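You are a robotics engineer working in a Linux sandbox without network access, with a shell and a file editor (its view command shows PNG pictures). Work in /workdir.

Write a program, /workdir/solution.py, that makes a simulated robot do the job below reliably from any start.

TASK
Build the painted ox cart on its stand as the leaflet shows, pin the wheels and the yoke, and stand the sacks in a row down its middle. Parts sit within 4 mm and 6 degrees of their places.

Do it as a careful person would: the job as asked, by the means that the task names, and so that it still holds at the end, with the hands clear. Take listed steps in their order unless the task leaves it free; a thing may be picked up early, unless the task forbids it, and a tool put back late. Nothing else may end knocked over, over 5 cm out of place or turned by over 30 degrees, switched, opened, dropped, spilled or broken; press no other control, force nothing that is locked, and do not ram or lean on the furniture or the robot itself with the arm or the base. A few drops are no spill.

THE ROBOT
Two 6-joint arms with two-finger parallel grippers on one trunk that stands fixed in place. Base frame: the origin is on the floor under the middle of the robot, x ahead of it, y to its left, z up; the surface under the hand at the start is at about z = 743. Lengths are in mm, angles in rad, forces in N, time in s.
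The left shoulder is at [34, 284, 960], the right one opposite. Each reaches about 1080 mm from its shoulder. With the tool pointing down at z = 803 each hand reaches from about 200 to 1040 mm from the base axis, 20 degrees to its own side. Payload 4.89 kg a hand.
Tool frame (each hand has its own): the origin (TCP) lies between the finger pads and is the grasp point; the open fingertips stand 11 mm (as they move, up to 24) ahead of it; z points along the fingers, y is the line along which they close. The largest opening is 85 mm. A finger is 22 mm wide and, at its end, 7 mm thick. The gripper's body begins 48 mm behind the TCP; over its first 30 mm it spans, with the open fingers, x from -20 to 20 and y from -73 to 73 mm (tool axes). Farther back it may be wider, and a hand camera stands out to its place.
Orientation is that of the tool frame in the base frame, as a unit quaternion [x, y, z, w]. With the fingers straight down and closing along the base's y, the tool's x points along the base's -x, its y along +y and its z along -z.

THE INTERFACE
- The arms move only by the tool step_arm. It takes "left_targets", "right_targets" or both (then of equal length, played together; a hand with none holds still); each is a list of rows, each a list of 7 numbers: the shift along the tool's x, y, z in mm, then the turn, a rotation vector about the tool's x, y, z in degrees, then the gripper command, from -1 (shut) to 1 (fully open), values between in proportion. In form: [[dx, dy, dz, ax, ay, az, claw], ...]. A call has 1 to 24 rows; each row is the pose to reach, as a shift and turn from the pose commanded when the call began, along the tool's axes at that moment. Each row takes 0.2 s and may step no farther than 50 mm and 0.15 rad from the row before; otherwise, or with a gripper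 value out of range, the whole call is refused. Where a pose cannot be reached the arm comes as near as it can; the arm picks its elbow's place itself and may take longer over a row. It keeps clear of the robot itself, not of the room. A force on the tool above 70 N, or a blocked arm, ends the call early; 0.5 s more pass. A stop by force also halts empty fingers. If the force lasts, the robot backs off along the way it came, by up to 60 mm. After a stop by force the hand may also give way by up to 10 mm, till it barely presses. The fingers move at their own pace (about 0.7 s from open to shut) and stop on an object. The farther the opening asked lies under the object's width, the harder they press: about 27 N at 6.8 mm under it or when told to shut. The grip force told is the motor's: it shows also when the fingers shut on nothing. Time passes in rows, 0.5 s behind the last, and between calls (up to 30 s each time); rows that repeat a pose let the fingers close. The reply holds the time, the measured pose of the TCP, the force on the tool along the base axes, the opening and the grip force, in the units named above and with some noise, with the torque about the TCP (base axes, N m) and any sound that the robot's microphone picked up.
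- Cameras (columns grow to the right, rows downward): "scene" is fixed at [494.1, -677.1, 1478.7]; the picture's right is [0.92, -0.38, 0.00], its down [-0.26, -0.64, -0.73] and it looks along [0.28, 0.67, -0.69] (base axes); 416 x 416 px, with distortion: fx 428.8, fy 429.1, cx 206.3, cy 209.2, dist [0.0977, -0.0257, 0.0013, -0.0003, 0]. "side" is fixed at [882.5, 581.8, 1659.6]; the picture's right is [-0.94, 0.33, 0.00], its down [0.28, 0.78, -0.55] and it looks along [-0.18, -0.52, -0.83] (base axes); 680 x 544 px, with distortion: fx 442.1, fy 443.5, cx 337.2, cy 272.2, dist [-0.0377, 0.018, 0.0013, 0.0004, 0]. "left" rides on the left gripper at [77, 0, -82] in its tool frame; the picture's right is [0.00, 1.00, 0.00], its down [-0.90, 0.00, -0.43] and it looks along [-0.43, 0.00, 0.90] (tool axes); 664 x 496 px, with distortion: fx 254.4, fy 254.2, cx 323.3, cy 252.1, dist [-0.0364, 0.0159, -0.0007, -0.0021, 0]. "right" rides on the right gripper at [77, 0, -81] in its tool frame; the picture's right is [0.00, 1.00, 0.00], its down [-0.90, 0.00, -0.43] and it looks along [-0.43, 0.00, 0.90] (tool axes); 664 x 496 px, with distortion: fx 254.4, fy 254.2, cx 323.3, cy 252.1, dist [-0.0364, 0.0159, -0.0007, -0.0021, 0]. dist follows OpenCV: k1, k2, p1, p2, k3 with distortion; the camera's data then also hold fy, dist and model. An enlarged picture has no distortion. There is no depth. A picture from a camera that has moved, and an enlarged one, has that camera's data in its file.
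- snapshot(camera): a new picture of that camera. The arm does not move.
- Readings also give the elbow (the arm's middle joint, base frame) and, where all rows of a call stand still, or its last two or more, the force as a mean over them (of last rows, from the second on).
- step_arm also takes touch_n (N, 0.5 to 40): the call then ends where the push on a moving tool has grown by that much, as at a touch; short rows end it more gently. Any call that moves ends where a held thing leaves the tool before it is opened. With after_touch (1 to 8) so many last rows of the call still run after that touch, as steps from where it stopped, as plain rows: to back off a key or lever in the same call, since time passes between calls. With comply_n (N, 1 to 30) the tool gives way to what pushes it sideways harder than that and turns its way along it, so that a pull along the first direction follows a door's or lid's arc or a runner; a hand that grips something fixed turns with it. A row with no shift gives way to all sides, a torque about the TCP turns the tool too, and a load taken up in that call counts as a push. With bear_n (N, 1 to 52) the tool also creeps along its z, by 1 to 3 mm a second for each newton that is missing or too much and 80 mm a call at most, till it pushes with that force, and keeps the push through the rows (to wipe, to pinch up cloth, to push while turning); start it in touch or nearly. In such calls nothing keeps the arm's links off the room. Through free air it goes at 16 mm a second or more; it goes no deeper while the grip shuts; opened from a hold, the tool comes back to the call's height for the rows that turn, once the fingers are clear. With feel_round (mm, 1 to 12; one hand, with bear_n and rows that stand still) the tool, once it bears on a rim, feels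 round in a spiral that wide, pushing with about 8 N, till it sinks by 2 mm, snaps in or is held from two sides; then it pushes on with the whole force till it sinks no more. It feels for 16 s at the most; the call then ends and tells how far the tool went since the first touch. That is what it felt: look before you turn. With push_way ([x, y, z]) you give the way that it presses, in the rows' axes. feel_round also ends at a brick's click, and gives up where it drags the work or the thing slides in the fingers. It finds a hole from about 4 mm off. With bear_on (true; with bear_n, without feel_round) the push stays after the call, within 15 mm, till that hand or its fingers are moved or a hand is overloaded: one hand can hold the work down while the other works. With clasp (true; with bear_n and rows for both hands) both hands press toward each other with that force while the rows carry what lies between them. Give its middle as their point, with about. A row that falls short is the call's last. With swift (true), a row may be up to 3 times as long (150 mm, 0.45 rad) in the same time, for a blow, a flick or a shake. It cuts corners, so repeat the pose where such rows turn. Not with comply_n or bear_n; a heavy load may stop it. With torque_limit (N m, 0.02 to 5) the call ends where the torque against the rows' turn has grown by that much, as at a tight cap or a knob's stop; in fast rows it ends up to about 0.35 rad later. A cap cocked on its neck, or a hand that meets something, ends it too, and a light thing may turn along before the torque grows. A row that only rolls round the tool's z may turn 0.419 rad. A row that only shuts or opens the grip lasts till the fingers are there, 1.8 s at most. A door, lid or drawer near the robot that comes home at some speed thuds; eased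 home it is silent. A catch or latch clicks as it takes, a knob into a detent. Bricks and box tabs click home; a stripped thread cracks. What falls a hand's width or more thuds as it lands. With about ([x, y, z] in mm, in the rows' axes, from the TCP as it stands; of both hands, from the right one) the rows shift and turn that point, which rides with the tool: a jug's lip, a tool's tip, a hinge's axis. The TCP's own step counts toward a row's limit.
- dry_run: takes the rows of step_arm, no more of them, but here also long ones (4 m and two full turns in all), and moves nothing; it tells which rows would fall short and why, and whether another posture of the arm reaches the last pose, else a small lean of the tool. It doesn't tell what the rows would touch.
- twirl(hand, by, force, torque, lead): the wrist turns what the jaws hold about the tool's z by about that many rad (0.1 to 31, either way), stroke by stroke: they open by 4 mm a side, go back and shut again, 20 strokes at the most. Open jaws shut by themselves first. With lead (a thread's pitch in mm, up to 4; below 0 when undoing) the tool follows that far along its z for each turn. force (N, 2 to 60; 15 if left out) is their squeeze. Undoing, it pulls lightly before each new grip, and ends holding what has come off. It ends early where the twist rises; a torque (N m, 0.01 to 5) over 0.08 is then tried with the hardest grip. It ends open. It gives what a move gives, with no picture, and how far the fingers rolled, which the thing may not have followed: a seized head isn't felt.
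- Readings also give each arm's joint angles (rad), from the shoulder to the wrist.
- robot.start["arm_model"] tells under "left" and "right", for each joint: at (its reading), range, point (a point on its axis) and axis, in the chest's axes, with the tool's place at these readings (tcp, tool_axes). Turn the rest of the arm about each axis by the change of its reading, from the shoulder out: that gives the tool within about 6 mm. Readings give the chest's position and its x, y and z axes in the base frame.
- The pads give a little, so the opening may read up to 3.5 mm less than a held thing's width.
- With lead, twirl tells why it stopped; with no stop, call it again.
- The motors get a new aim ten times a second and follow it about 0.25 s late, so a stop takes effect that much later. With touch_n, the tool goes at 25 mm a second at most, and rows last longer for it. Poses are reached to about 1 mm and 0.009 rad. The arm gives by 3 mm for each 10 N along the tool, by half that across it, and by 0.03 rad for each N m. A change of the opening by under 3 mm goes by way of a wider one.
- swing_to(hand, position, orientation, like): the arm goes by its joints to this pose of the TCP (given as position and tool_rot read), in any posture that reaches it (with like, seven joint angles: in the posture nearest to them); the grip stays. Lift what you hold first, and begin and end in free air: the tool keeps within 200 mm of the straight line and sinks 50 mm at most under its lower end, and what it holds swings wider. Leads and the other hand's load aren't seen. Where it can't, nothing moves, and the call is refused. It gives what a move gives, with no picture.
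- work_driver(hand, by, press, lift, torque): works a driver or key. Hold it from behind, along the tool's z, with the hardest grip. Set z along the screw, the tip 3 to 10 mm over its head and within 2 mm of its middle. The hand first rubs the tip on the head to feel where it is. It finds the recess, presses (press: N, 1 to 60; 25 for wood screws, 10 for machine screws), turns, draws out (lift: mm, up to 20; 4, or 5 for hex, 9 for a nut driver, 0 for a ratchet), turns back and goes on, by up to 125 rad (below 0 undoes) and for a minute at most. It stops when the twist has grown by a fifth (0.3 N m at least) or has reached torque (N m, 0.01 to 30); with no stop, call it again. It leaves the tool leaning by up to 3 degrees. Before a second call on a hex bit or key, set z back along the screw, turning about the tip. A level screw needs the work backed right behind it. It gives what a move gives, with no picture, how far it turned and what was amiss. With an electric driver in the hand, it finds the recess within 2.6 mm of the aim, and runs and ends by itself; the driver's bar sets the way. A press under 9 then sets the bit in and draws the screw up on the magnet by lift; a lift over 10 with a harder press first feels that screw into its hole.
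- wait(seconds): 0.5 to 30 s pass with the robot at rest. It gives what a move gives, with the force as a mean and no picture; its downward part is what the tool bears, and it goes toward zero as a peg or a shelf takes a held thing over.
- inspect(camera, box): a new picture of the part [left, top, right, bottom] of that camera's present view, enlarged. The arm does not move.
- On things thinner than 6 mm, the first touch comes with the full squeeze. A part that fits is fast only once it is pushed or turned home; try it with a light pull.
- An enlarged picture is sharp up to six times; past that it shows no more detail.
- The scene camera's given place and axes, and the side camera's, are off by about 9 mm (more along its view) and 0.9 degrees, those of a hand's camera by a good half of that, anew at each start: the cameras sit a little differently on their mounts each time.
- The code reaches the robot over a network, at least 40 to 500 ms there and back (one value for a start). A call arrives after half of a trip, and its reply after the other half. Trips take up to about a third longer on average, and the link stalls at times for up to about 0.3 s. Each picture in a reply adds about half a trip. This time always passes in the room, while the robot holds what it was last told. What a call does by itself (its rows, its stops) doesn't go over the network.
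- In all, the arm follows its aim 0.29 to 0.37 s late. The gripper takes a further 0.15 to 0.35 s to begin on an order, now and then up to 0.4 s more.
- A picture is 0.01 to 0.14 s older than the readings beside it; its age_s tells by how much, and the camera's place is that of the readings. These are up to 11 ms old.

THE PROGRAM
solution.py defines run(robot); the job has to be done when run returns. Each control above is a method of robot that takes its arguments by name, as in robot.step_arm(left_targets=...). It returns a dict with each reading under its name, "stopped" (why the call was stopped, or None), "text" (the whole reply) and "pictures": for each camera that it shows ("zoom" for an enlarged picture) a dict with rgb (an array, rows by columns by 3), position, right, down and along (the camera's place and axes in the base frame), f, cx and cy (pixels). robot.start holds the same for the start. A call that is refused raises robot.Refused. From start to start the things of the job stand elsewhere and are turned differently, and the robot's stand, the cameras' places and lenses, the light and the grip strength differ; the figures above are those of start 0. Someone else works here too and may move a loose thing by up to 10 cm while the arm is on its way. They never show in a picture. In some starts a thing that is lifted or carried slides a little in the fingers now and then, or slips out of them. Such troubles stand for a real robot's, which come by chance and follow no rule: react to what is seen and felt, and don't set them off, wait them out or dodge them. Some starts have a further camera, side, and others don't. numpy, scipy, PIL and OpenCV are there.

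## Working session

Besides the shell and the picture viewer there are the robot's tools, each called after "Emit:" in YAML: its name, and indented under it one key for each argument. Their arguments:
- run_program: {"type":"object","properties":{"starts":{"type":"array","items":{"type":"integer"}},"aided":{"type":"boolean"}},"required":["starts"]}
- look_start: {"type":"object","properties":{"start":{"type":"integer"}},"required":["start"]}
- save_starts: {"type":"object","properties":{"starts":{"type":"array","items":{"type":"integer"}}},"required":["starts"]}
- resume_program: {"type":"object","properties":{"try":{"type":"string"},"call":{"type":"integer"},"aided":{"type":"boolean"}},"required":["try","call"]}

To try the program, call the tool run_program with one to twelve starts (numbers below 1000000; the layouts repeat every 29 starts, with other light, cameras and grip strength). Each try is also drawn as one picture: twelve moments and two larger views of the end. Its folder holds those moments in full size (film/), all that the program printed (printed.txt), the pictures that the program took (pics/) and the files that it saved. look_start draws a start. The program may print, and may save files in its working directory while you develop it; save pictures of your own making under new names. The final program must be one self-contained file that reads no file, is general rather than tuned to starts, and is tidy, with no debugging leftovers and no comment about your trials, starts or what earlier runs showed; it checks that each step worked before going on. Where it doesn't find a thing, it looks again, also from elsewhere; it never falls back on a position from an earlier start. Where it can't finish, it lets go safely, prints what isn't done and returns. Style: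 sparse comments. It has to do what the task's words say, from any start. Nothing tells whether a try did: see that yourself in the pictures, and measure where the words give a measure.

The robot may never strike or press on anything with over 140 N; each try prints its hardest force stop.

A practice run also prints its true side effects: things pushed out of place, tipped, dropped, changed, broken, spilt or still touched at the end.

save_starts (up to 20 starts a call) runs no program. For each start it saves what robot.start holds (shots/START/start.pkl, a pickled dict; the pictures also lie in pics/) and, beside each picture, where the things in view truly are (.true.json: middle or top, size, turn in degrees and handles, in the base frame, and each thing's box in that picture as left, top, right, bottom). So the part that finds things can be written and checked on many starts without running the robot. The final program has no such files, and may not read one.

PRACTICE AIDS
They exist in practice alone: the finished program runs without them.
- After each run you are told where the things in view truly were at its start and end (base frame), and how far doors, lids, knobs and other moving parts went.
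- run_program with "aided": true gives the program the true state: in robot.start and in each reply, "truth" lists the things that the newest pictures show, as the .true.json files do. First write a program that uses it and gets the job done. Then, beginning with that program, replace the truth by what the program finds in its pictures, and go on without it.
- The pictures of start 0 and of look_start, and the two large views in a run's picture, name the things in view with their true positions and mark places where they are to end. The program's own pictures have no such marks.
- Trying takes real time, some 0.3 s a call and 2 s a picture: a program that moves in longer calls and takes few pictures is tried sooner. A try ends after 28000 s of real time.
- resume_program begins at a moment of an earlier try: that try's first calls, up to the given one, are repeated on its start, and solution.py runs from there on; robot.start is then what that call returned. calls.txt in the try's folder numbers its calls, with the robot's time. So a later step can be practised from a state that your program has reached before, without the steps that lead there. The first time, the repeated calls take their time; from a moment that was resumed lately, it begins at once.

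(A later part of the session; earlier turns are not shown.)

```bash
cd /workdir; cat src/d_parts.py
```

```text
# ---------------------------------------------------------------- the parts
# The cart's frame lies on the middle of the bed, with x away from the tongue. A part's z is the way
# in which it comes out of its place on the cart.

TABLE, BED_HEIGHT, RACK_HEIGHT, PLATE_HEIGHT = 743.0, 120.0, 32.0, 14.0
AXLE_Z, WHEEL_Y, PIN_Y, YOKE_X, TONGUE_Z = -35.0, 62.5, 96.0, -180.0, -22.0
WORK_LOW, WORK_HIGH = np.array([490, -660, TABLE]), np.array([1060, 660, TABLE + 60])
UPRIGHT, CAMERA_BODY = turn('x', 90), np.array([83.0, 0, -98])
SAME = np.eye(4)
QUARTER_TURNS = Rotation.create_group('O').as_matrix()


def turns(n):
    return [turn('z', 360 * k / n) for k in range(n)]


def block(x0, x1, y0, y1, z0, z1, T=SAME, round_=False):
    middle = T @ shift((x0 + x1) / 2, (y0 + y1) / 2, (z0 + z1) / 2)
    return middle, np.array([x1 - x0, y1 - y0, z1 - z0]) / 2, round_


TABLE_BLOCK = block(480, 1300, -1500, 1500, TABLE - 60, TABLE)


def drum(r, z0, z1, T=SAME):
    return block(-r, r, -r, r, z0, z1, T, True)


def fill(blocks, gap, inset=0.0):
    """A grid of points through the blocks."""
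    points = []
    for T, half, round_ in blocks:
        half = np.maximum(half - inset, 0)
        P = np.array(list(itertools.product(*(np.linspace(-h, h, int(np.ceil(2 * h / gap)) + 1) for h in half))))
        if round_:
            P[:, :2] *= np.minimum(1, half[0] / np.maximum(np.hypot(P[:, :1], P[:, 1:2]), 1e-6))
        points.append(apply(T, P))
    return np.concatenate(points)


def spread_out(P, count):
    """Indices of so many of the points, as far apart as can be."""
    chosen, gaps = [], np.linalg.norm(P - P.mean(0), axis=1) + 1e4
    for _ in range(count):
        chosen.append(gaps.argmax())
        gaps = np.minimum(gaps, np.linalg.norm(P - P[chosen[-1]], axis=1))
    return chosen


def depth_in(blocks, P):
    """Signed distance of each point from the blocks, below zero inside."""
    poses, half, round_ = (np.array(k) for k in zip(*blocks))
    return signed_distance(poses, half, round_, P).min(0)


def signed_distance(poses, half, round_, P):
    local = np.abs((P[None] - poses[:, None, :3, 3]) @ poses[:, :3, :3])
    local[round_, :, 0] = np.hypot(local[round_, :, 0], local[round_, :, 1])
    local[round_, :, 1] = -1e3
    d = local - half[:, None]
    out = np.maximum(d, 0)
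    return np.sqrt((out * out).sum(2)) + np.minimum(d.max(2), 0)


def finger_reach(width):
    """How far the fingertips stand ahead of the TCP."""
    return np.sqrt(57.5 ** 2 - (width / 2 - 5.7) ** 2) - 33


class Grasp:
    """The tool in a part's frame: it closes along y on the frame's origin, which lies depth behind the fingertips.

    span is what the open fingers have to clear. Where that is more than the width, the part turns as
    they close: settled is then the tool's pose afterwards, and the hold is too unsure for mounting.
    """

    def __init__(self, frame, tilt, width, depth, across=0.0, cost=0.0, span=0.0):
        self.T = self.settled = frame @ turn('y', 180 + tilt) @ shift(across, 0, depth - finger_reach(width))
        self.width, self.span, self.cost, self.mounts = width, max(span, width), cost, span <= width


def both_ways(values):
    return sorted({side * value for value in values for side in (1, -1)})


def top_grasps(frame, width, depth, tilts, cost=0.0):
    return [Grasp(frame, tilt, width, depth, 0, cost + abs(tilt) / 30) for tilt in both_ways(tilts)]


def floor_grasps(frame, width, room, tilts, cost=0.0, span=0.0, best=0.0):
    """Grasps whose fingers end room below the frame's origin."""
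    grasps = []
    for tilt in tilts:
        s, c = np.sin(np.radians(abs(tilt))), np.cos(np.radians(tilt))
        edge = min(11.0, room / max(2 * s, 1e-6))
        grasps.append(Grasp(frame, tilt, width, (room - edge * s) / c, np.sign(tilt) * (11 - edge),
                            cost + abs(tilt - best) / 30, span))
    return grasps


def low_grasps(frame, width, room, leans, cost=0.0, span=0.0):
    """Grasps on a lying part, leaning toward its top."""
    return [grasp for side in (1, -1) for grasp in floor_grasps(
        frame @ turn('y', 90 * side), width, room, [-side * lean for lean in leans], cost, span, -45 * side)]


class Kind:
    """What is known of a kind of thing.

    rests are its poses on a flat support, same the turns that leave it as it is, feet the points that go
    in first, travel how far they slide in, and drops how far above its place it may be let go.
    """

    def __init__(self, name, colour, mesh, blocks, rests, painted=None, same=(SAME,), grasps=(),
                 travel=0.0, feet=((0, 0, 0),), drops=(0,), coats=None):
        self.name, self.colour, self.mesh, self.blocks = name, colour, mesh, blocks
        self.rests, self.same, self.travel, self.feet, self.drops = rests, same, travel, np.array(feet, float), drops
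        self.grasps = sorted((grasp for grasp in grasps if depth_in(blocks, apply(grasp.T, [CAMERA_BODY]))[0] > 36),
                             key=lambda grasp: grasp.cost)
        self.radius = np.linalg.norm(mesh.tris - mesh.middle, axis=2).max()
        self.round = len(same) > 4
        self.corners = fill([block(*np.c_[mesh.low, mesh.high].ravel())], 1e4)
        painted = painted or blocks
        self.coats = [(palette(shares), under or painted) for shares, under in coats or [({colour: 1}, None)]]
        self.size = size = np.prod(painted[0][1]) ** (1 / 3)
        chance = np.random.default_rng(0)
        self.body = chance.permutation(fill(painted, size / 2, 1.5))[:60]
        margin = 4 + size / 10
        around = fill(painted, size / 2, -margin)
        self.around = chance.permutation(around[depth_in(painted, around) > 0.9 * margin])[:60]
        self.centre = painted[0][0][:3, 3]

    def apart(self, A, B):
        """Distance in mm and angle in degrees between two poses, but for turns that make no difference."""
        turned = angle(A[:3, 2], B[:3, 2]) if self.round else min(apart(A @ S, B)[1] for S in self.same)
        return np.linalg.norm(apply(A, self.centre) - apply(B, self.centre)), turned

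    def squared(self, T):
        """The same pose, with a round part's y level."""
        if not self.round or abs(T[2, 2]) > 0.995:
            return T
        y = unit(np.cross(T[:3, 2], UP))
        return pose(T[:3, 3], np.c_[np.cross(y, T[:3, 2]), y, T[:3, 2]])

    def twins(self):
        """Turns after which the part fills much the same room, and so may be mistaken for itself."""
        extent, twins = self.mesh.high - self.mesh.low, [SAME]
        for R, pivot in itertools.product(QUARTER_TURNS, (self.mesh.middle, self.centre)):
            T = pose(pivot) @ pose(R=R) @ pose(-pivot)
            if np.abs(np.abs(R) @ extent - extent).max() < extent.max() / 4:
                if all(np.any(np.greater(self.apart(T, other), (4, 45))) for other in twins):
                    twins.append(T)
        return twins[1:]

    def skin(self):
        """Points spread evenly over the surface, their normals and which of the coats is there."""
        P = np.random.default_rng(0).uniform(self.mesh.low - 1, self.mesh.high + 1, (60000, 3))
        depth = lambda P: np.array([depth_in(under, P) for _, under in self.coats])
        P = P[np.abs(depth(P).min(0) - 0.2) < 0.2]
        N = unit(np.stack([depth(P + d).min(0) - depth(P - d).min(0) for d in 0.1 * np.eye(3)], 1))
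        chosen = spread_out(np.c_[P, N * self.radius / 4], 160)
        return np.float32(P[chosen]), np.float32(N[chosen]), depth(P[chosen]).argmin(0)

    def balls(self):
        balls = []
        for b in self.blocks:
            thin = max(b[1].min(), 2.0)
            P = np.unique(fill([b], max(1.6 * thin, 9), thin).round(2), axis=0)
            balls.append(np.c_[P, np.full(len(P), 1.15 * thin)])
        return np.concatenate(balls)


def stand_kind():
    mesh = Mesh().box(-83, 83, -61, 61, -22, 0, ORANGE).box(-200, -83, -9, 9, -40, -22, ORANGE)
    for x, y in itertools.product((-70, 70), (-48, 48)):
        mesh.hole(rect(x - 6.3, x + 6.3, y - 6.3, y + 6.3), 0)
    for x in (YOKE_X - 12, YOKE_X + 12):
        mesh.box(x - 2.25, x + 2.25, -9, 9, -22, -17.5, PLAIN)
    mesh.hole(circle(2.65, 12, YOKE_X), TONGUE_Z).box(-12, 12, -61, 61, -48, -22, GREEN)
    for side in (1, -1):
        mesh.lathe([(6, 61), (6, 106), (4, 109)], PLAIN, shift(z=AXLE_Z) @ turn('x', -90 * side))
        mesh.hole(circle(2.5, 12, 0, side * PIN_Y), AXLE_Z + 5.75)
    mesh.box(-195, 90, -105, 105, -120, -106, PLAIN)
    mesh.box(-20, 20, -20, 20, -106, -48, PLAIN, plain=True).box(-146, -134, -6, 6, -106, -40, PLAIN, plain=True)
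    painted = [block(-83, 83, -61, 61, -22, 0), block(-200, -83, -9, 9, -40, -22)]
    blocks = painted + [block(-195, 90, -105, 105, -120, -106), block(-12, 12, -61, 61, -48, -22),
                        drum(6, -109, 109, shift(z=AXLE_Z) @ UPRIGHT), block(-194, -166, -9, 9, -22, -17.5),
                        block(-20, 20, -20, 20, -106, -48), block(-146, -134, -6, 6, -106, -40)]
    grasps = [Grasp(shift(-150, 0, -30) @ T, tilt, 18, 8, 0, abs(tilt) / 30, 22) for T in turns(2) for tilt in (0, 25, -25)]
    return Kind('stand', ORANGE, mesh, blocks, [shift(z=BED_HEIGHT)], painted, grasps=grasps,
                coats=[({ORANGE: 0.5, MAROON: 0.5, GREEN: 0.08, GREY: 0.1}, None)])


def rack_kind():
    mesh = Mesh().box(-25, 225, -95, 95, -RACK_HEIGHT, 0, TAN)
    return Kind('rack', TAN, mesh, [block(-25, 225, -95, 95, -RACK_HEIGHT, 0)], [shift(z=RACK_HEIGHT)])


def leaflet_kind():
    lean = turn('y', 28.7)
    blocks = [block(0, 4, -210, 210, 0, 320, lean), block(20, 190, -210, 210, 0, 30)]
    kind = Kind('leaflet', PAPER, Mesh().box(0, 2, -210, 210, 0, 320, PAPER, lean), blocks, [SAME], blocks[:1],
                coats=[({PAPER: 0.7, MAROON: 0.15, RED: 0.15, ORANGE: 0.05, GREEN: 0.1, YELLOW: 0.1, BLUE: 0.05}, None)])
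    rim = lambda d: apply(lean, [(0, y, z) for y in np.linspace(-210 - d, 210 + d, 15) for z in np.linspace(-d, 200, 9)
                                 if z == -d or abs(y) > 209 + d])
    kind.body, kind.around = rim(-8), rim(10)
    return kind


def stake_kind():
    """The grooves face along x and y."""
    s, w, d = 9.95, 3.6, 5.2
    ring = np.array([(-s, -s), (s, -s), (s, -w), (d, -w), (d, w), (s, w), (s, s), (w, s), (w, d), (-w, d), (-w, s), (-s, s)])
    mesh = Mesh().prism(ring, 0, 70, YELLOW)
    mesh.loft([(rect(-h, h, -h, h), z) for h, z in ((4.2, -17.3), (6, -14.8), (6, 0))], PLAIN)
    blocks = [block(-10, 10, -10, 10, 0, 70), block(-6, 6, -6, 6, -17.3, 0)]
    rests = [shift(z=10) @ turn('y', 90) @ T for T in turns(4)] + [shift(z=70) @ turn('y', 180)]
    grasps = []
    for T in turns(4):
        grasps += top_grasps(shift(z=56) @ T, 20, 15, (0, 15, 30, 45))
        for z, leans, cost in ((55, (0, 30, 45, 60), 3), (35, (-45, -20, 0, 25, 50), 4), (14, (-50, -25, 0), 4)):
            grasps += low_grasps(shift(z=z) @ T, 20, 8.5, leans, cost)
    return Kind('stake', YELLOW, mesh, blocks, rests, blocks[:1], grasps=grasps, travel=17.3, feet=[(0, 0, -17.3)],
                coats=[({YELLOW: 1, BRASS: 0.3}, None), ({MAROON: 0.5, TAN: 0.4, ORANGE: 0.2}, blocks[1:])])


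def panel_kind(name, colour, half, low, high, pattern):
    x = np.linspace(1, -1, 13)
    ring = np.r_[[(-half, 3), (2 - half, 0), (half - 2, 0), (half, 3)], np.c_[x * half, high - (high - low) * x * x]]
    mesh, inset = Mesh().prism(ring, -2.95, 2.95, colour, UPRIGHT), 0.055 * high
    for T in turns(2):
        mesh.mark(np.roll(rect(inset - half, half - inset, inset, low), 1, 0), 2.95, LINE, T @ UPRIGHT)
        mesh.mark([(half / 2, high - inset), (-half / 2, high - inset)], 2.95, LINE, T @ UPRIGHT)
    blocks = [block(-half, half, -3, 3, 0, low), block(-0.7 * half, 0.7 * half, -3, 3, low, high)]
    top = lambda x: high - (high - low) * (x / half) ** 2
    grasps = top_grasps(shift(z=high - 13), 6, 14, (0, 15, 30))
    for side in (1, -1):
        grasps += [Grasp(shift(-side * aside, 0, high - 11), side * tilt, 6, 12, 0, tilt / 30) for tilt, aside in ((45, 11), (54, 19))]
        for x, z, way in ((half / 2, top(half / 2) - 9, 10), (half - 18, low - 10, 50), (half - 9, low / 2, 90),
                          (half - 12, 12, 135), (half / 3, 9, 180)):
            grasps += top_grasps(shift(side * x, 0, z) @ turn('y', side * way), 6, 9, (0, 30), 4)
    for x, T in itertools.product(both_ways((0, 15, 28)), turns(2)):
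        width = top(max(abs(x) - 11, 0))
        grasps += floor_grasps(shift(x, 0, width / 2) @ turn('x', 90) @ T, width, 2, both_ways((0, 20, 40)), 4 + abs(x) / 40)
    return Kind(name, colour, mesh, blocks, [shift(z=3) @ turn('x', -90)], same=turns(2), grasps=grasps, travel=70,
                feet=[(half - 3, 0, 0), (3 - half, 0, 0)], coats=[({colour: 0.8, YELLOW: 0.45, BRASS: 0.15, GREY: 0.1, **pattern}, None)])


def wheel_kind():
    """It is held by its hub, since there is no room for a finger between the wheel and the cart."""
    mesh = Mesh().lathe([(64.9, 0), (64.9, 9.6)], PLAIN, n=48).lathe([(14, 9.6), (14, 24)], BLUE)
    mesh.hole(circle(6.5, 20), 24).hole(circle(6.5, 20), 0, turn('x', 180))
    tyre = circle(64.1, 48)[np.arange(48, -1, -1) % 48]
    mesh.mark(tyre, 9.6, RED).mark(tyre, 0, RED, turn('x', 180))
    blocks = [drum(65, 0, 10), drum(14, 10, 24)]
    grasps = []
    for tilt in both_ways((0, 20, 35, 50)):
        s, c = np.sin(np.radians(abs(tilt))), np.cos(np.radians(tilt))
        edge = 11.0 if tilt == 0 else 6.5 * s + 2
        grasps.append(Grasp(shift(z=18), tilt, 28, (6.5 - edge * s) / c, np.sign(tilt) * (11 - edge), abs(abs(tilt) - 20) / 30))
    rim = lambda z: shift(65, 0, z) @ turn('y', 90) @ turn('z', 90)
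    for T in turns(2):
        grasps += top_grasps(rim(4.8) @ shift(z=-8) @ T, 9.6, 10, (0, 30), 4)
        # A wheel that lies on its hub is scooped up by the rim.
        for slope, depth, span in ((28, 11, 17), (36, 10, 19.5), (45, 9.5, 23)):
            grasps.append(Grasp(rim(9.6) @ turn('x', slope) @ shift(y=-span / 2) @ T, 0, 9.6, depth, 0, 3 + slope / 12, span))
            grasps[-1].settled = Grasp(rim(4.8) @ T, 0, 9.6, depth).T
    return Kind('wheel', PAINTED, mesh, blocks, [SAME, shift(z=24) @ turn('y', 180)], blocks[:1], turns(24), grasps, 109 - WHEEL_Y,
                coats=[({RED: 0.4, BLUE: 0.3, YELLOW: 0.45, BRASS: 0.15, GREY: 0.15, GREEN: 0.15}, [drum(64, 5, 10), blocks[1]]),
                       ({GREY: 0.7}, [drum(65, 0.2, 9.8)]), ({RED: 1}, [drum(64, 0, 5)])])


def pin_kind():
    mesh = Mesh().lathe([(1.1, -26), (2.2, -23), (2.2, 0)], BRASS, n=16).lathe([(6.05, 0), (6.05, 14), (4, 17)], BRASS)
    blocks = [drum(6, 0, 17), drum(2.2, -26, 0)]
    head = shift(z=8)
    grasps = top_grasps(head, 12, 6.5, (0,)) + [Grasp(head, tilt, 12, 5, -3 * np.sign(tilt), abs(tilt) / 30) for tilt in both_ways((15, 30))]
    grasps += low_grasps(head, 12, 5, (-55, -45, -35, -20, 0, 20, 35, 45, 55), 2)
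    for askew, span in ((14, 16), (27, 22), (40, 32)):
        for a in both_ways([askew]):
            grasps += low_grasps(head @ turn('x', a), 12, 5, both_ways((0, 20, 35, 45)), 2 + askew / 8, span)
    for a, width, leans, cost in ((90, 42, (0, 20, 35, 50), 5), (70, 40, (0, 20), 9), (110, 40, (0, 20), 9)):
        grasps += low_grasps(shift(z=-4.5) @ turn('x', a), width, 5, leans, cost, 43)
    return Kind('pin', BRASS, mesh, blocks, [shift(z=6) @ turn('y', 90), shift(z=17) @ turn('y', 180)],
                same=turns(24), grasps=grasps, travel=26, feet=[(0, 0, -26)], drops=(0, 5, 10))


def yoke_kind():
    a = np.linspace(0, np.pi, 9)
    half = np.r_[[(9.6, 5.2), (9.6, 0)], np.c_[43 - 20 * np.cos(a), 12.7 * np.sin(a)],
                 [(76, 0), (78.5, 14.3), (71.5, 17.6), (46.4, 25.5), (38, 25.1), (9.6, 17)]]
    mesh = Mesh().prism(np.r_[half, half[::-1] * [-1, 1]], -9.05, 9.05, GREEN, UPRIGHT).hole(circle(2.6, 12), 17)
    painted = [block(-78, 78, -9, 9, 10, 18), block(-58, -26, -9, 9, 14, 25), block(26, 58, -9, 9, 14, 25)]
    blocks = [block(-78.5, 78.5, -9, 9, 0, 17.5), block(-64, -18, -9, 9, 17, 25.5), block(18, 64, -9, 9, 17, 25.5)]
    rests = [SAME, shift(z=9) @ turn('x', -90), shift(z=25.5) @ turn('x', 180)]
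    grasps, tilts = [], both_ways((0, 25, 50))
    for x in (-23, 23):
        grasps += top_grasps(shift(x, 0, 12), 18, 9, (0,)) + top_grasps(shift(x, 0, 13), 18, 6, (15, 30))
    for x, z in ((-66, 13), (-43, 19), (-16, 10), (16, 10), (43, 19), (66, 13)):
        grasps += floor_grasps(shift(x, 0, z), 18, 9, tilts, 3 + abs(x) / 30)
        grasps += floor_grasps(shift(x, 0, z) @ turn('x', 180), 18, min(24 - z, 9), tilts, 4 + abs(x) / 30)
    for (x, z, width), T in itertools.product(((-43, 18, 15), (0, 8.7, 17.4), (43, 18, 15)), turns(2)):
        grasps += floor_grasps(shift(x, 0, z) @ turn('x', 90) @ T, width, 7.5, tilts, 4.5)
    return Kind('yoke', GREEN, mesh, blocks, rests, painted, turns(2), grasps, 5.2, [(9.6, 0, 0), (-9.6, 0, 0)])


def sack_kind():
    mesh = Mesh().lathe([(15, 0), (20, 7), (20, 52.5), (18.5, 57.7), (7, 69), (10.5, 82)], JUTE)
    blocks = [drum(20, 0, 60), drum(11, 60, 82)]
    grasps = top_grasps(shift(z=44), 40, 11, (0, 15, 30)) + low_grasps(shift(z=36), 40, 12, (-45, -20, 0, 15, 30, 45, 60), 3)
    return Kind('sack', JUTE, mesh, blocks, [SAME, shift(z=20) @ turn('y', 90)], [drum(20, 0, 58), drum(8, 58, 82)],
                turns(24), grasps, 70, coats=[({JUTE: 1, RED: 0.05}, None)])


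STAND, RACK, LEAFLET, STAKE, WHEEL, PIN, YOKE, SACK = (make() for make in (
    stand_kind, rack_kind, leaflet_kind, stake_kind, wheel_kind, pin_kind, yoke_kind, sack_kind))
GATE = panel_kind('gate', BLUE, 42.45, 55.9, 65.9, {RED: 0.12, ORANGE: 0.06, MAROON: 0.06})
SIDE = panel_kind('side', RED, 64.5, 49.5, 60, {GREEN: 0.04, ORANGE: 0.04})
PIN_HOLES = [(PIN, shift(y=y)) for y in (-22, 22)]


def rack_load(side):
    """What the left (1) or the right (-1) rack holds."""
    return [(GATE, shift(52, 0, -14) @ turn('z', 90)), (SIDE, shift(150, -45 * side, -14)),
            (WHEEL, shift(151.5, 45 * side, 41) @ turn('z', 90 * side) @ turn('y', 90)),
            *((STAKE, shift(0, y, 0) @ turn('z', -90 * side)) for y in (-75, 75))]


def leaflet_steps():
    """The places on the cart, step by step as the leaflet has them."""
    corners = ((-70, -48, 0), (70, -48, 90), (70, 48, 180), (-70, 48, 270))
    return [('stake', STAKE, [shift(x, y) @ turn('z', yaw) for x, y, yaw in corners]),
            ('gate', GATE, [shift(x) @ turn('z', 90) for x in (-70, 70)]),
            ('side', SIDE, [shift(0, y) for y in (-48, 48)]),
            ('wheel', WHEEL, [shift(0, s * WHEEL_Y, AXLE_Z) @ turn('z', 90 * s) @ turn('y', 90) for s in (-1, 1)]),
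            ('wheel pin', PIN, [shift(0, s * PIN_Y, AXLE_Z + 6) for s in (-1, 1)]),
            ('yoke', YOKE, [shift(YOKE_X, 0, TONGUE_Z - 5.2) @ turn('z', 90)]),
            ('yoke pin', PIN, [shift(YOKE_X, 0, TONGUE_Z + 11.8)]),
            ('sack', SACK, [shift(x) for x in (42.5, 0, -42.5)])]
```

```bash
cd /workdir; cat src/e_arm.py
```

```text
# ---------------------------------------------------------------- the arms

UPPER_ARM, FOREARM, WRIST_OFFSET, WRIST, TOOL = 425.0, 392.0, 134.0, 100.0, 242.0
JOINT_LOW = np.array([-2.9, -1.5, 0.3, -1.1, 0.3, -2.98])
JOINT_HIGH = np.array([2.9, 1.9, 2.75, 4.7, 2.84, 2.98])
FLANGE = pose(R=np.array([[-1, 0, 0], [0, 0, -1], [0, -1, 0.0]]))
MIRROR = np.diag([1.0, -1, 1, 1])
OPEN, HEADROOM = 85.0, TABLE + 95
NO_LOAD = np.zeros((0, 4))


def chain(a, b, radius, gap):
    """Balls (x, y, z, radius) along a line."""
    n = int(np.linalg.norm(np.subtract(b, a)) / gap) + 2
    return np.c_[np.linspace(a, b, n), np.full(n, radius)]


def carry(T, balls):
    return np.c_[apply(T, balls[:, :3]), balls[:, 3]]


def linkage(width):
    """Lines (y0, z0, y1, z1, radius, half breadth) of one finger, the pad first."""
    h, tip = width / 2, finger_reach(width)
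    swing = np.arctan2(tip + 33, h - 5.7) - 0.99
    crank = (30.6 + 31.7 * np.cos(swing), -83.5 + 31.7 * np.sin(swing))
    return [(h + 3.7, tip - 3.7, h + 3.7, tip - 35, 3.7, 11), (h + 8.5, tip - 11, h + 8.5, tip - 42, 5, 8),
            (h + 8, tip - 44.5, h + 25.5, tip - 51, 7.5, 16), (13.2, -77.5, h + 7.5, tip - 44.5, 6.5, 19.5),
            (h + 25.5, tip - 51, *crank, 7.5, 15), (*crank, 30.6, -83.5, 8, 15)]


@functools.lru_cache(None)
def hand_balls(width):
    """The hand with its camera, as balls in the tool frame."""
    balls = [chain((0, 0, -112), (0, 0, -250), 44, 25), chain((0, -18, -84), (0, 18, -84), 25, 18),
             chain(CAMERA_BODY - (0, 9, 0), CAMERA_BODY + (0, 9, 0), 27, 20), chain((75, 0, -103), (35, 0, -124), 9, 12),
             chain((-41, 0, -96), (-41, 0, -108), 25, 20)]
    balls += [chain((x, side * (width / 2 + 1.2), finger_reach(width) - 1), (x, side * (width / 2 + 6.5), finger_reach(width) - 1), 1.2, 9)
              for x in (-10, 10) for side in (1, -1)]
    for y0, z0, y1, z1, r, half in linkage(width):
        for side, x in itertools.product((1, -1), (r - half, 0, half - r)):
            balls.append(chain((x, side * y0, z0), (x, side * y1, z1), r, 1.7 * r))
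    return np.concatenate(balls)


@functools.lru_cache(None)
def hand_mesh(width):
    """The hand as it blocks a camera's view."""
    mesh = Mesh().box(-23, 23, -42, 42, -140, -66, PLAIN, plain=True)
    mesh.prism(circle(41, 10), -300, -95, PLAIN, plain=True).box(-58, -30, -17, 17, -120, -83, PLAIN, plain=True)
    mesh.box(-19, 19, -15, 15, -32, -8, PLAIN, NOMINAL_MOUNT, plain=True)
    across = turn('y', 90) @ turn('z', 90)
    for y0, z0, y1, z1, r, half in linkage(width):
        for side in (1, -1):
            a, b = np.array([side * y0, z0]), np.array([side * y1, z1])
            d = unit(b - a) * (r + 0.8)
            e = np.array([-d[1], d[0]])
            mesh.prism(np.array([a - d - e, b + d - e, b + d + e, a - d + e]), -half - 0.8, half + 0.8,
                       PLAIN, across, plain=True)
    return mesh


def gap_between(a, b):
    return (distance.cdist(a[:, :3], b[:, :3]) - a[:, 3:] - b[:, 3]).min()


def lowest(balls):
    return (balls[:, 2] - balls[:, 3]).min()


class Room:
    """Blocks, and the other arm's balls, to keep clear of."""

    def __init__(self, blocks, balls=None):
        self.poses, self.half, self.round = (np.array(k) for k in zip(*blocks))
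        extent = (np.abs(self.poses[:, :3, :3]) @ self.half[..., None])[..., 0]
        self.low, self.high = self.poses[:, :3, 3] - extent, self.poses[:, :3, 3] + extent
        self.balls = balls

    def gaps(self, balls):
        """The gap to each block and, last, to the other arm, in mm and told up to 40."""
        gaps = np.full(len(self.poses) + 1, 40.0)
        reach = balls[:, 3:] + 40
        near = ((balls[:, :3] - reach < self.high[:, None]) & (balls[:, :3] + reach > self.low[:, None])).all(2)
        i, j = np.flatnonzero(near.any(1)), near.any(0)
        if len(i):
            gaps[i] = (signed_distance(self.poses[i], self.half[i], self.round[i], balls[j, :3]) - balls[j, 3]).min(1)
        if self.balls is not None:
            gaps[-1] = gap_between(balls, self.balls) - 12
        return np.minimum(gaps, 40)

    def clearance(self, balls):
        return self.gaps(balls).min()


class Camera:
    def __init__(self):
        self.error, self.offset = np.eye(4), np.eye(4)
        self.white = np.ones(3, np.float32)


class Mishap(Exception):
    """A step went wrong and has to be begun again."""


class Arm:
    """One arm: its kinematics, its readings and its moves."""

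    def __init__(self, robot, name):
        self.robot, self.name = robot, name
        self.flip = np.eye(4) if name == 'left' else MIRROR
        self.side = self.flip[1, 1]
        start = robot.start
        self.base = np.add(start['arm_model'][name]['point'][0], start['chest position']) * [1, self.side, 1]
        self.camera = Camera()
        self.read(start)
        self.opening = self.width
        self.bias, self.bumped = SAME, False
        self.held = self.grasp = self.hold = None
        self.troubles = 0

    def read(self, reply):
        get = lambda key: reply[f'{self.name}_{key}']
        self.sensed = pose(get('position'), Rotation.from_quat(get('tool_rot')).as_matrix())
        self.width = float(get('width'))
        self.force = np.array(reply.get(f'{self.name}_mean force', get('force')), float)
        self.torque = np.array(get('wrist_torque'), float)
        self.stopped = reply['stopped']

    @property
    def at(self):
        return self.camera.offset @ self.sensed

    def play(self, spread=(0.6, 0.6, 0.6, 0.25, 0.25, 0.25)):
        """An unknown for fit: the hand may be off its readings by about spread."""
        frame = pose(self.sensed[:3, 3])
        return lambda x: setattr(self.camera, 'offset', self.bias @ frame @ twist(x) @ inv(frame)), spread

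    def joints(self, T, slack=0.0):
        """Joint angles for this tool pose with the elbow up, or None."""
        T = self.flip @ T @ self.flip
        w = T[:3, 3] - TOOL * T[:3, 2] - self.base
        if np.hypot(w[0], w[1]) < 2 * WRIST_OFFSET:
            return None
        q1 = -np.arctan2(w[1], w[0]) - np.arcsin(WRIST_OFFSET / np.hypot(w[0], w[1]))
        A = turn('z', np.degrees(q1))[:3, :3]
        w, R = A @ w, A @ T[:3, :3]
        q5, phi = np.arccos(np.clip(-R[1, 2], -1, 1)), np.arctan2(-R[0, 2], -R[2, 2])
        M = (turn('y', np.degrees(phi)) @ turn('x', np.degrees(q5)) @ FLANGE)[:3, :3].T @ R
        a, b = w[0] - WRIST * np.cos(phi), w[2] + WRIST * np.sin(phi)
        c = (a * a + b * b - UPPER_ARM ** 2 - FOREARM ** 2) / (2 * UPPER_ARM * FOREARM)
        if abs(c) > 1:
            return None
        q3 = np.arccos(c)
        q2 = np.arctan2(a, b) - np.arctan2(FOREARM * np.sin(q3), UPPER_ARM + FOREARM * c)
        q = np.array([q1, q2, q3, q2 + q3 - phi, q5, -np.arctan2(M[1, 0], M[0, 0])])
        return q if np.all((q > JOINT_LOW - slack) & (q < JOINT_HIGH + slack)) else None

    def frames(self, q):
        """Shoulder, elbow, first wrist joint and tool, of the arm taken as a left one."""
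        q = np.degrees(q)
        shoulder = pose(self.base) @ turn('z', -q[0]) @ turn('y', q[1])
        elbow = shoulder @ shift(z=UPPER_ARM) @ turn('y', q[2])
        wrist = elbow @ shift(z=FOREARM) @ turn('y', -q[3])
        tool = wrist @ shift(WRIST, -WRIST_OFFSET) @ turn('x', q[4]) @ shift(y=-TOOL) @ FLANGE @ turn('z', -q[5])
        return shoulder, elbow, wrist, tool

    def tool(self, q):
        return self.flip @ self.frames(q)[3] @ self.flip

    LINKS = (chain((0, -138, 0), (0, -138, UPPER_ARM), 66, 70),
             chain((0, -7, 0), (0, -7, FOREARM), 54, 45),
             np.concatenate([chain((0, 8, 0), (0, -WRIST_OFFSET, 0), 52, 35),
                             chain((-15, -WRIST_OFFSET, 0), (WRIST, -WRIST_OFFSET, 0), 52, 35)]))

    def balls(self, q, width=None, load=None):
        *links, tool = self.frames(q)
        if load is None:
            load = carry(self.held.local, self.held.kind.balls) if self.held else NO_LOAD
        hand = [hand_balls(round(max(self.width, self.opening) if width is None else width)), load]
        return np.concatenate([carry(self.flip @ T, b) for T, b in zip(links, self.LINKS)]
                              + [carry(self.flip @ tool @ self.flip, np.concatenate(hand))])

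    LINK_MESHES = (Mesh().prism(circle(64, 8), -60, UPPER_ARM + 60, PLAIN, plain=True),
                   Mesh().prism(circle(50, 8), -50, FOREARM + 45, PLAIN, plain=True),
                   Mesh().box(-48, WRIST, -46, 46, -46, 46, PLAIN, plain=True))

    def solids(self):
        offsets = (-138, -7, -WRIST_OFFSET)
        return [(hand_mesh(round(self.width)), self.at)] + [
            (mesh, self.flip @ T @ shift(y=y) @ self.flip) for mesh, T, y in zip(self.LINK_MESHES, self.frames(self.q), offsets)]

    @property
    def q(self):
        return self.joints(self.at, slack=1.0)

    def run(self, poses, **options):
        """Runs through tool poses, each a row; true if it ended at a touch."""
        claw = float(np.clip(2 * self.opening / OPEN - 1, -1, 1))
        origin = self.at
        for i in range(0, len(poses), 24):
            rows = [[*map(float, untwist(inv(origin) @ T)), claw] for T in poses[i:i + 24]]
            self.read(self.robot.step_arm(**{self.name + '_targets': rows}, **options))
            if self.stopped:
                if 'as much as was asked' not in self.stopped:
                    self.bumped = 'left the tool' not in self.stopped
                    raise Mishap(f'{self.name} arm: {self.stopped}')
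                break
            origin = poses[i:i + 24][-1]
        return bool(self.stopped)

    def line(self, goal, step=8.0, **options):
        """A straight, exact move; with touch_n it ends at a touch."""
        if 'bear_n' not in options:
            options.setdefault('comply_n', 30)
        start = self.at
        v = untwist(inv(start) @ goal)
        n = int(max(np.linalg.norm(v[:3]) / step, np.linalg.norm(v[3:]) / min(step, 5))) + 1
        return self.run([start @ twist(v * (i + 1) / n) for i in range(n)], **options)

    def settle(self, goal, point, within=0.3, tries=3):
        """Shifts the tool till a point that rides with it is where goal has it."""
        for _ in range(tries):
            miss = apply(goal, point) - apply(self.at, point)
            if np.linalg.norm(miss) < within:
                break
            self.line(moved(self.at, miss))

    def grip(self, opening):
        self.opening = opening
        self.run([self.at] * 2)

    def take_up(self, part, grasp, grip):
        """Enters the part as held by a hand that was to be at grip; the fingers have set it square between them."""
        slid = untwist(inv(self.at) @ grip) * (1, 0, 1, 0, 1, 0)
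        part.local, part.parent = twist(slid) @ inv(grasp.settled), self
        self.held, self.grasp, self.hold, self.troubles = part, grasp, part.local, 0

    def present_grasp(self):
        grasp = copy.copy(self.grasp)
        grasp.settled = inv(self.held.local)
        return grasp

    def between(self, qa, qb, step, bend):
        """Joint angles from qa to qb, so close that the tool steps no more than step mm and bend degrees."""
        n = 1
        while True:
            qs = np.linspace(qa, qb, n + 1)
            tools = [self.tool(q) for q in qs]
            worst = max(max(np.divide(apart(a, b), (step, bend))) for a, b in zip(tools, tools[1:]))
            if worst <= 1:
                return list(qs[1:])
            n = int(n * worst) + 1

    def raised(self, T, lift):
        """The pose lifted, and drawn toward the shoulder as far as its reach needs."""
        inward = unit((self.base * [1, self.side, 1] - T[:3, 3]) * [1, 1, 0])
        options = [moved(T, lift * (UP + k * inward)) for k in (0, 0.25, 0.5, 1)]
        return next((T for T in options if self.joints(T) is not None), options[-1])

    def route(self, room, goal, margin=14.0):
        """Joint angles of a clear way to goal, or None."""
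        qa, qb = self.q, self.joints(goal)
        if qa is None or qb is None:
            return None
        ends = [(self.tool(q), room.gaps(self.balls(q)), lowest(self.balls(q))) for q in (qa, qb)]
        if ends[1][1].min() < -1 or ends[1][1][-1] < 5:
            return None

        def clear(a, b):
            for q in self.between(a, b, 16, 5):
                p, balls = self.tool(q)[:3, 3], self.balls(q)
                need = np.min([gaps - 1.5 + 0.1 * np.linalg.norm(p - E[:3, 3]) for E, gaps, _ in ends], 0)
                floor = min([HEADROOM] + [z - 10 + 0.5 * np.linalg.norm((p - E[:3, 3])[:2]) for E, _, z in ends])
                if lowest(balls) < floor or np.any(room.gaps(balls) < np.minimum(need, margin)):
                    return False
            return True

        def ways():
            yield []
            lifts = sorted(itertools.product((0, 40, 90, 150, 230), repeat=2), key=sum)[1:]
            for la, lb in lifts:
                yield [self.joints(self.raised(T, lift), 0.05) for (T, *_), lift in zip(ends, (la, lb)) if lift]
            chance = np.random.default_rng(0)
            for _ in range(150):
                a, b = (self.joints(moved(T, chance.uniform((-1, -1, 0), (1, 1, 1.5)) * chance.uniform(20, 130)), 0.05)
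                        for T, *_ in ends)
                middle = (qa + qb) / 2 + chance.normal((-0.1, -0.3, 0, 0, 0, 0), 0.25)
                yield [a, np.clip(middle, JOINT_LOW, JOINT_HIGH), b]

        for vias in ways():
            if all(q is not None for q in vias):
                stops = [qa, *vias, qb]
                if all(clear(a, b) for a, b in zip(stops, stops[1:])):
                    return stops
        return None

    def follow(self, stops):
        self.camera.offset = self.bias
        step = 24 if self.held else 36
        qs = [q for a, b in zip(stops, stops[1:]) for q in self.between(a, b, step, 6.5)]
        if len(qs) > 1:
            qs = [(stops[0] + qs[0]) / 2] + qs
        before = ([stops[0]] + qs)[-2]
        qs[-1:] = [before + (qs[-1] - before) * k for k in (0.6, 0.85, 0.95, 1.0)]
        return self.run([self.tool(q) for q in qs])
```

```bash
cd /workdir; cat src/f_seek.py
```

```text
# ---------------------------------------------------------------- finding things

class Thing:
    """A thing at a pose relative to its parent: the room (None), another thing or an arm."""

    def __init__(self, kind, local=SAME, parent=None):
        self.kind, self.local, self.parent = kind, local, parent

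    @property
    def at(self):
        return self.local if self.parent is None else self.parent.at @ self.local

    @property
    def centre(self):
        return apply(self.at, self.kind.centre)

    def hand_to(self, parent):
        self.local, self.parent = (self.at if parent is None else inv(parent.at) @ self.at), parent

    def blocks(self):
        at = self.at
        return [(at @ T, half, round_) for T, half, round_ in self.kind.blocks]

    def play(self, spread, pivot=None):
        """An unknown for fit: the thing may shift and turn along its parent's axes by about spread."""
        start = self.local
        frame = pose(apply(start, self.kind.centre if pivot is None else pivot))
        return lambda x: setattr(self, 'local', frame @ twist(x) @ inv(frame) @ start), spread


def slack(owner, name, spread):
    """An unknown for fit: the pose owner.name may be off by about spread."""
    start = getattr(owner, name)
    return lambda x: setattr(owner, name, start @ twist(x)), spread


def fit(views, things, unknowns, others, reaches, spacing=7.0):
    """Sets the unknowns so that the things' edges meet those in the pictures.

    reaches are the search widths in mm, round by round. Gives for each thing the share of its
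    edges that the pictures bear out.
    """
    spread = np.concatenate([np.asarray(s, float) for _, s in unknowns])
    x = np.zeros(len(spread))

    def across(k=None, nudge=0.0):
        for i in range(len(unknowns)) if k is None else [k // 6]:
            unknowns[i][0]((x + nudge * (np.arange(len(x)) == k))[6 * i:6 * i + 6])
        cameras = {view: inv(view.pose) for view in views}
        poses = {thing: thing.at for thing in things}
        return np.concatenate([(view.pixels(apply(cameras[view] @ poses[thing], P)) * n).sum(1)
                               for view, thing, P, n in found])

    for setter, _ in unknowns:
        setter(np.zeros(6))
    for reach_mm in reaches:
        found, goal, clear, width, owner = [], [], [], [], []
        solids = {thing: (thing.kind.mesh, thing.at) for thing in [*things, *others]}
        for view, (k, thing) in itertools.product(views, enumerate(things)):
            rest = [solid for other, solid in solids.items() if other is not thing]
            P, uv, normal, colours = outline(view, *solids[thing], rest, spacing)
            if len(P):
                scale = view.f / np.median(apply(inv(view.pose) @ thing.at, P)[:, 2])
                reach = float(np.clip(reach_mm * scale, 1.3, 60))
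                offset, response = find_edges(view, uv, normal, colours, reach)
                found.append((view, thing, P, normal))
                goal.append((uv * normal).sum(1) + offset)
                clear.append(response)
                width.append(np.full(len(P), reach))
                owner.append(np.full(len(P), k))
        if not found:
            return [0.0] * len(things)
        goal, clear, width, owner = map(np.concatenate, (goal, clear, width, owner))
        now = across()
        J = np.zeros((len(now), len(x)))
        for k in range(len(x)):
            J[:, k] = (across(k, 0.01) - now) / 0.01
            unknowns[k // 6][0](x[k - k % 6:k - k % 6 + 6])
        for narrow in (1e3, 1.0, 0.7, 0.5, 0.4, 0.4):
            miss = goal - now - (0 if narrow > 1 else J @ dx)
            weight = clear / (1 + (miss / (min(narrow, 1.5) * width)) ** 2) ** 2 / np.maximum(width, 2.0) ** 2
            dx = np.linalg.solve(J.T @ (weight[:, None] * J) + np.diag(spread ** -2),
                                 J.T @ (weight * (goal - now)) - x / spread ** 2)
        x += dx
        across()
    met = (np.abs(goal - now - J @ dx) < 0.7 * width) * np.minimum(clear / 0.25, 1)
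    return [met[owner == k].sum() / ((owner == k).sum() + 3) for k in range(len(things))]


def render(view, solids):
    """Depth and index of the nearest solid, at every second pixel."""
    shape = tuple((view.size[::-1] + 1) // 2)
    nearness, index = np.zeros(shape, np.float32), np.full(shape, -1)
    rays = np.dstack([(2 * np.indices(shape)[::-1].transpose(1, 2, 0) - view.centre) / view.f, np.ones(shape)]).astype(np.float32)
    for k, (mesh, T) in enumerate(solids):
        T = inv(view.pose) @ T
        tris, normals = apply(T, mesh.tris), mesh.normals @ T[:3, :3].T
        height = (tris[:, 0] * normals).sum(1)
        corners = view.pixels(tris) / 2
        low = np.clip(np.floor(corners.min(1)), 0, shape[::-1]).astype(int)
        high = np.clip(np.ceil(corners.max(1)) + 1, 0, shape[::-1]).astype(int)
        sides = np.float32(np.cross(tris, np.roll(tris, -1, 1)))
        for i in np.flatnonzero((height < -0.1) & (tris[..., 2].max(1) > 5) & (high > low).all(1)):
            window = np.s_[low[i, 1]:high[i, 1], low[i, 0]:high[i, 0]]
            plane = rays[window] @ np.float32(normals[i] / height[i])
            closer = (rays[window] @ sides[i].T <= 0).all(2) & (plane > nearness[window])
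            nearness[window][closer], index[window][closer] = plane[closer], k
    return 1 / np.maximum(nearness, 1e-5), index


class Evidence:
    """Where several pictures agree on a colour, apart from the things already known; it shows the furniture."""

    def __init__(self, views, known):
        self.views = views
        self.free = [render(v, [(t.kind.mesh, t.at) for t in known] + v.blockers)[1] < 0 for v in views]

    def level(self, colour, P):
        total, count = np.zeros(P.shape[:-1], np.float32), np.zeros(P.shape[:-1], np.float32)
        for view, free in zip(self.views, self.free):
            local = apply(inv(view.pose), P)
            uv = view.pixels(local)
            u, v = np.moveaxis(np.clip(uv + 0.5, 0, view.size - 1).astype(int), -1, 0)
            told = view.inside(uv) & (local[..., 2] > 20) & free[v // 2, u // 2]
            total += told * np.log(0.15 + 0.85 * view.tint(colour)[v, u])
            count += told
        mean = (np.exp(total / np.maximum(count, 1)) - 0.15) / 0.85
        return mean * np.minimum(count / min(len(self.views), 2.5), 1)

    def score(self, members, poses):
        """How well the (kind, pose) members, put at each of the poses, match."""
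        total = 0
        for kind, T in members:
            P = apply(T, np.r_[kind.body, kind.around]) @ poses[:, :3, :3].swapaxes(1, 2) + poses[:, None, :3, 3]
            level = self.level(kind.colour, P)
            total += level[:, :len(kind.body)].mean(1) - 0.5 * level[:, len(kind.body):].mean(1)
        return total / len(members)

    def places(self, members, low, high):
        """Likely poses (score, pose) of members that stand on the table, the first one's centre within a box."""
        (kind, T), places = members[0], []
        pivot = apply(T, kind.body.mean(0))
        for seed in peaks(lambda P: self.level(kind.colour, P), kind, low, high, 3):
            poses = np.array([shift(*seed[:2], TABLE) @ yaw @ members[-1][0].rests[0] @ shift(*-pivot[:2]) for yaw in turns(24)])
            scores = self.score(members, poses)
            best = np.flatnonzero((scores >= np.roll(scores, 1)) & (scores >= np.roll(scores, -1)))
            poses = poses[best[np.argsort(-scores[best])[:6]]]
            places += zip(*climb(lambda poses: self.score(members, poses), poses, pivot, (15, 15, 0, 0, 0, 7), 8, 50))
        return sorted(places, key=by_gain)


def peaks(level_at, kind, low, high, count):
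    """The likeliest places of the kind's centre within a box."""
    gap = max(kind.size / 3, 4.0)
    P = np.stack(np.meshgrid(*(np.arange(a, b + gap, gap) for a, b in zip(low, high)), indexing='ij'), -1)
    level = ndimage.gaussian_filter(level_at(P), 0.6 * kind.size / gap, mode='constant')
    best = (level == ndimage.maximum_filter(level, int(4 * kind.size / gap) | 1)) & (level > 0.01)
    return P[best][np.argsort(-level[best])[:count]]


def climb(score, poses, pivot, spread, rounds, tries):
    """Betters each of the poses by random shifts and turns about its pivot; gives their scores and them."""
    chance, each = np.random.default_rng(0), np.arange(len(poses))
    for scale in np.geomspace(1, 0.15, rounds):
        x = chance.normal(size=(len(poses), tries, 6)) * np.reshape(spread, (-1, 1, 6)) * scale
        x[:, 0] = 0
        near = np.tile(poses[:, None], (1, tries, 1, 1))
        near[..., :3, :3] = Rotation.from_rotvec(x[..., 3:].reshape(-1, 3), degrees=True).as_matrix().reshape(-1, tries, 3, 3) @ near[..., :3, :3]
        near[..., :3, 3] += x[..., :3] + (poses[:, None, :3, :3] - near[..., :3, :3]) @ pivot
        scores = score(near.reshape(-1, 4, 4)).reshape(-1, tries)
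        poses = near[each, scores.argmax(1)]
    return scores.max(1), poses


BARE_TABLE, SURROUNDINGS = palette({GREY: 1}), palette({GREY: 0.35, TAN: 0.15, MAROON: 0.15, GREEN: 0.1, BLUE: 0.05}, 0.3)


class Traces:
    """How much more each pixel looks like a part of one kind than like what is known to be there, from -1 to 1."""

    def __init__(self, views, known, kind):
        self.views, self.kind, self.chosen = views, kind, range(len(views))
        self.depths, self.odds, self.blurred = [], [], {}
        for view in views:
            depth, index = render(view, [(t.kind.mesh, t.at) for t in known] + view.blockers)
            behind = np.array([np.max([p for p, _ in t.kind.coats], 0) for t in known]
                              + [BARE_TABLE] * len(view.blockers) + [SURROUNDINGS, BARE_TABLE])
            floor = view.on_level(2 * np.indices(index.shape)[::-1].transpose(1, 2, 0), TABLE)
            index[(index < 0) & np.any((floor < WORK_LOW + (20, 20, -1)) | (floor > WORK_HIGH + (100, -20, 0)), -1)] = -2
            index, depth = (a.repeat(2, 0).repeat(2, 1)[:view.size[1], :view.size[0]] for a in (index, depth))
            mixture = view.mixtures()
            known_odds = np.max([behind[np.roll(index, d, (0, 1)), mixture] for d in itertools.product((-2, 2), repeat=2)], 0)
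            odds = np.array([(p[mixture] - 1.5 * known_odds) / (p[mixture] + 1.5 * known_odds) for p, _ in kind.coats])
            self.depths.append(np.pad(depth[1:-1, 1:-1], 1))
            self.odds.append(odds * (index < len(known)))

    def best_views(self, p):
        """The same, with only the four pictures that show the place p best."""
        ball = p + fill([block(*[-self.kind.radius / 2, self.kind.radius / 2] * 3)], self.kind.radius / 2)
        shown = {k: self.look_up(k, apply(inv(self.views[k].pose), ball), 0, 0.5)[1].mean() for k in self.chosen}
        best = copy.copy(self)
        best.chosen = sorted(self.chosen, key=lambda k: -shown[k] * self.views[k].f / np.linalg.norm(self.views[k].pose[:3, 3] - p))[:4]
        return best

    def look_up(self, k, local, layer, blur):
        """The odds in the kth picture at points in its camera's frame, and whether they are in sight."""
        view = self.views[k]
        u, v = np.moveaxis(np.clip(view.pixels(local) + 0.5, 0, view.size - 1).astype(int), -1, 0)
        told = (local[..., 2] > 20) & (self.depths[k][v, u] > local[..., 2] - 3)
        if (k, blur) not in self.blurred:
            self.blurred[k, blur] = np.array([cv2.GaussianBlur(odds, (0, 0), blur * view.f / 330) for odds in self.odds[k]])
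        return self.blurred[k, blur][layer, v, u] * told, told

    def level(self, P):
        odds, told = np.sum([self.look_up(k, apply(inv(view.pose), P), 0, self.kind.size / 6) for k, view in enumerate(self.views)], 0)
        return np.maximum(odds / np.maximum(told, min(len(self.views), 2.5)), 0) ** 2

    def score(self, poses, blur=0.5):
        """The odds summed over the part's outlines in the pictures, for each of the poses; about 1 at best."""
        P, N, layer = self.kind.skin
        total = 0
        for k in self.chosen:
            T = np.float32(inv(self.views[k].pose) @ poses)
            toward = -unit(T[:, None, :3, 3] @ T[:, :3, :3])[:, 0]
            odds, _ = self.look_up(k, P @ T[:, :3, :3].swapaxes(1, 2) + T[:, None, :3, 3], layer, blur)
            total += (odds * np.maximum(toward @ N.T, 0)).mean(1)
        return 4 * total / len(self.chosen)

    def poses_near(self, seed, solid, levels, guesses, count=5):
        """The best poses (score, pose, whether it rests flat) of a part near seed, each unlike the others."""
        kind, chance, n = self.kind, np.random.default_rng(0), 3000
        middle, blur = kind.mesh.middle, kind.radius / 12
        solid = [b for b in solid if b is TABLE_BLOCK or depth_in([b], seed[None])[0] < 1.6 * kind.radius]
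        probes = kind.skin[0][:30]

        def merit(poses):
            P = probes @ poses[:, :3, :3].swapaxes(1, 2) + poses[:, None, :3, 3]
            gap = depth_in(solid, P.reshape(-1, 3)).reshape(len(poses), -1).min(1)
            return self.score(poses, blur) - 0.025 * np.maximum(-gap - 1, 0) - 0.005 * np.maximum(gap - 6, 0)

        rests = [shift(z=level) @ rest for level in levels for rest in kind.rests]
        rests = [T for T in rests if abs(apply(T, middle)[2] - seed[2]) < 10 + kind.radius]
        groups = [(np.tile(SAME, (n, 1, 1)), False)] + [(np.array([yaw @ T for yaw in turns(200)]), True) for T in rests]
        groups[0][0][:, :3, :3] = Rotation.random(n, random_state=0).as_matrix()
        starts = [(T, False) for T in guesses]
        for poses, flat in groups:
            free = slice(2 if flat else 3)
            poses[:, free, 3] = (seed + chance.normal(size=(len(poses), 3)) * kind.radius / 4 - poses[:, :3, :3] @ middle)[:, free]
            starts += [(T, flat) for T in poses[np.argsort(-merit(poses))[:5 if flat else 40]]]
        for blur, step, keep in ((blur, 1, 16), (blur / 2, 0.8, 12), (0.5, 0.4, count)):
            spread = [np.repeat((kind.radius / 7, 10), 3) * step * ((1, 1, 0, 0, 0, 1) if flat else 1) for _, flat in starts]
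            scores, poses = climb(merit, np.array([T for T, _ in starts]), middle, spread, 12, 14)
            options = []
            for score, T, (_, flat) in sorted(zip(scores, poses, starts), key=lambda option: -option[0] - 0.05 * option[2][1]):
                if len(options) < keep and all(np.any(np.greater(kind.apart(T, other), (kind.radius / 8, 12)))
                                               for _, other, rests in options if rests == flat):
                    options.append((score, T, flat))
            starts = [option[1:] for option in options] + [(options[0][1] @ twin, False) for twin in kind.twins]
        return options
```

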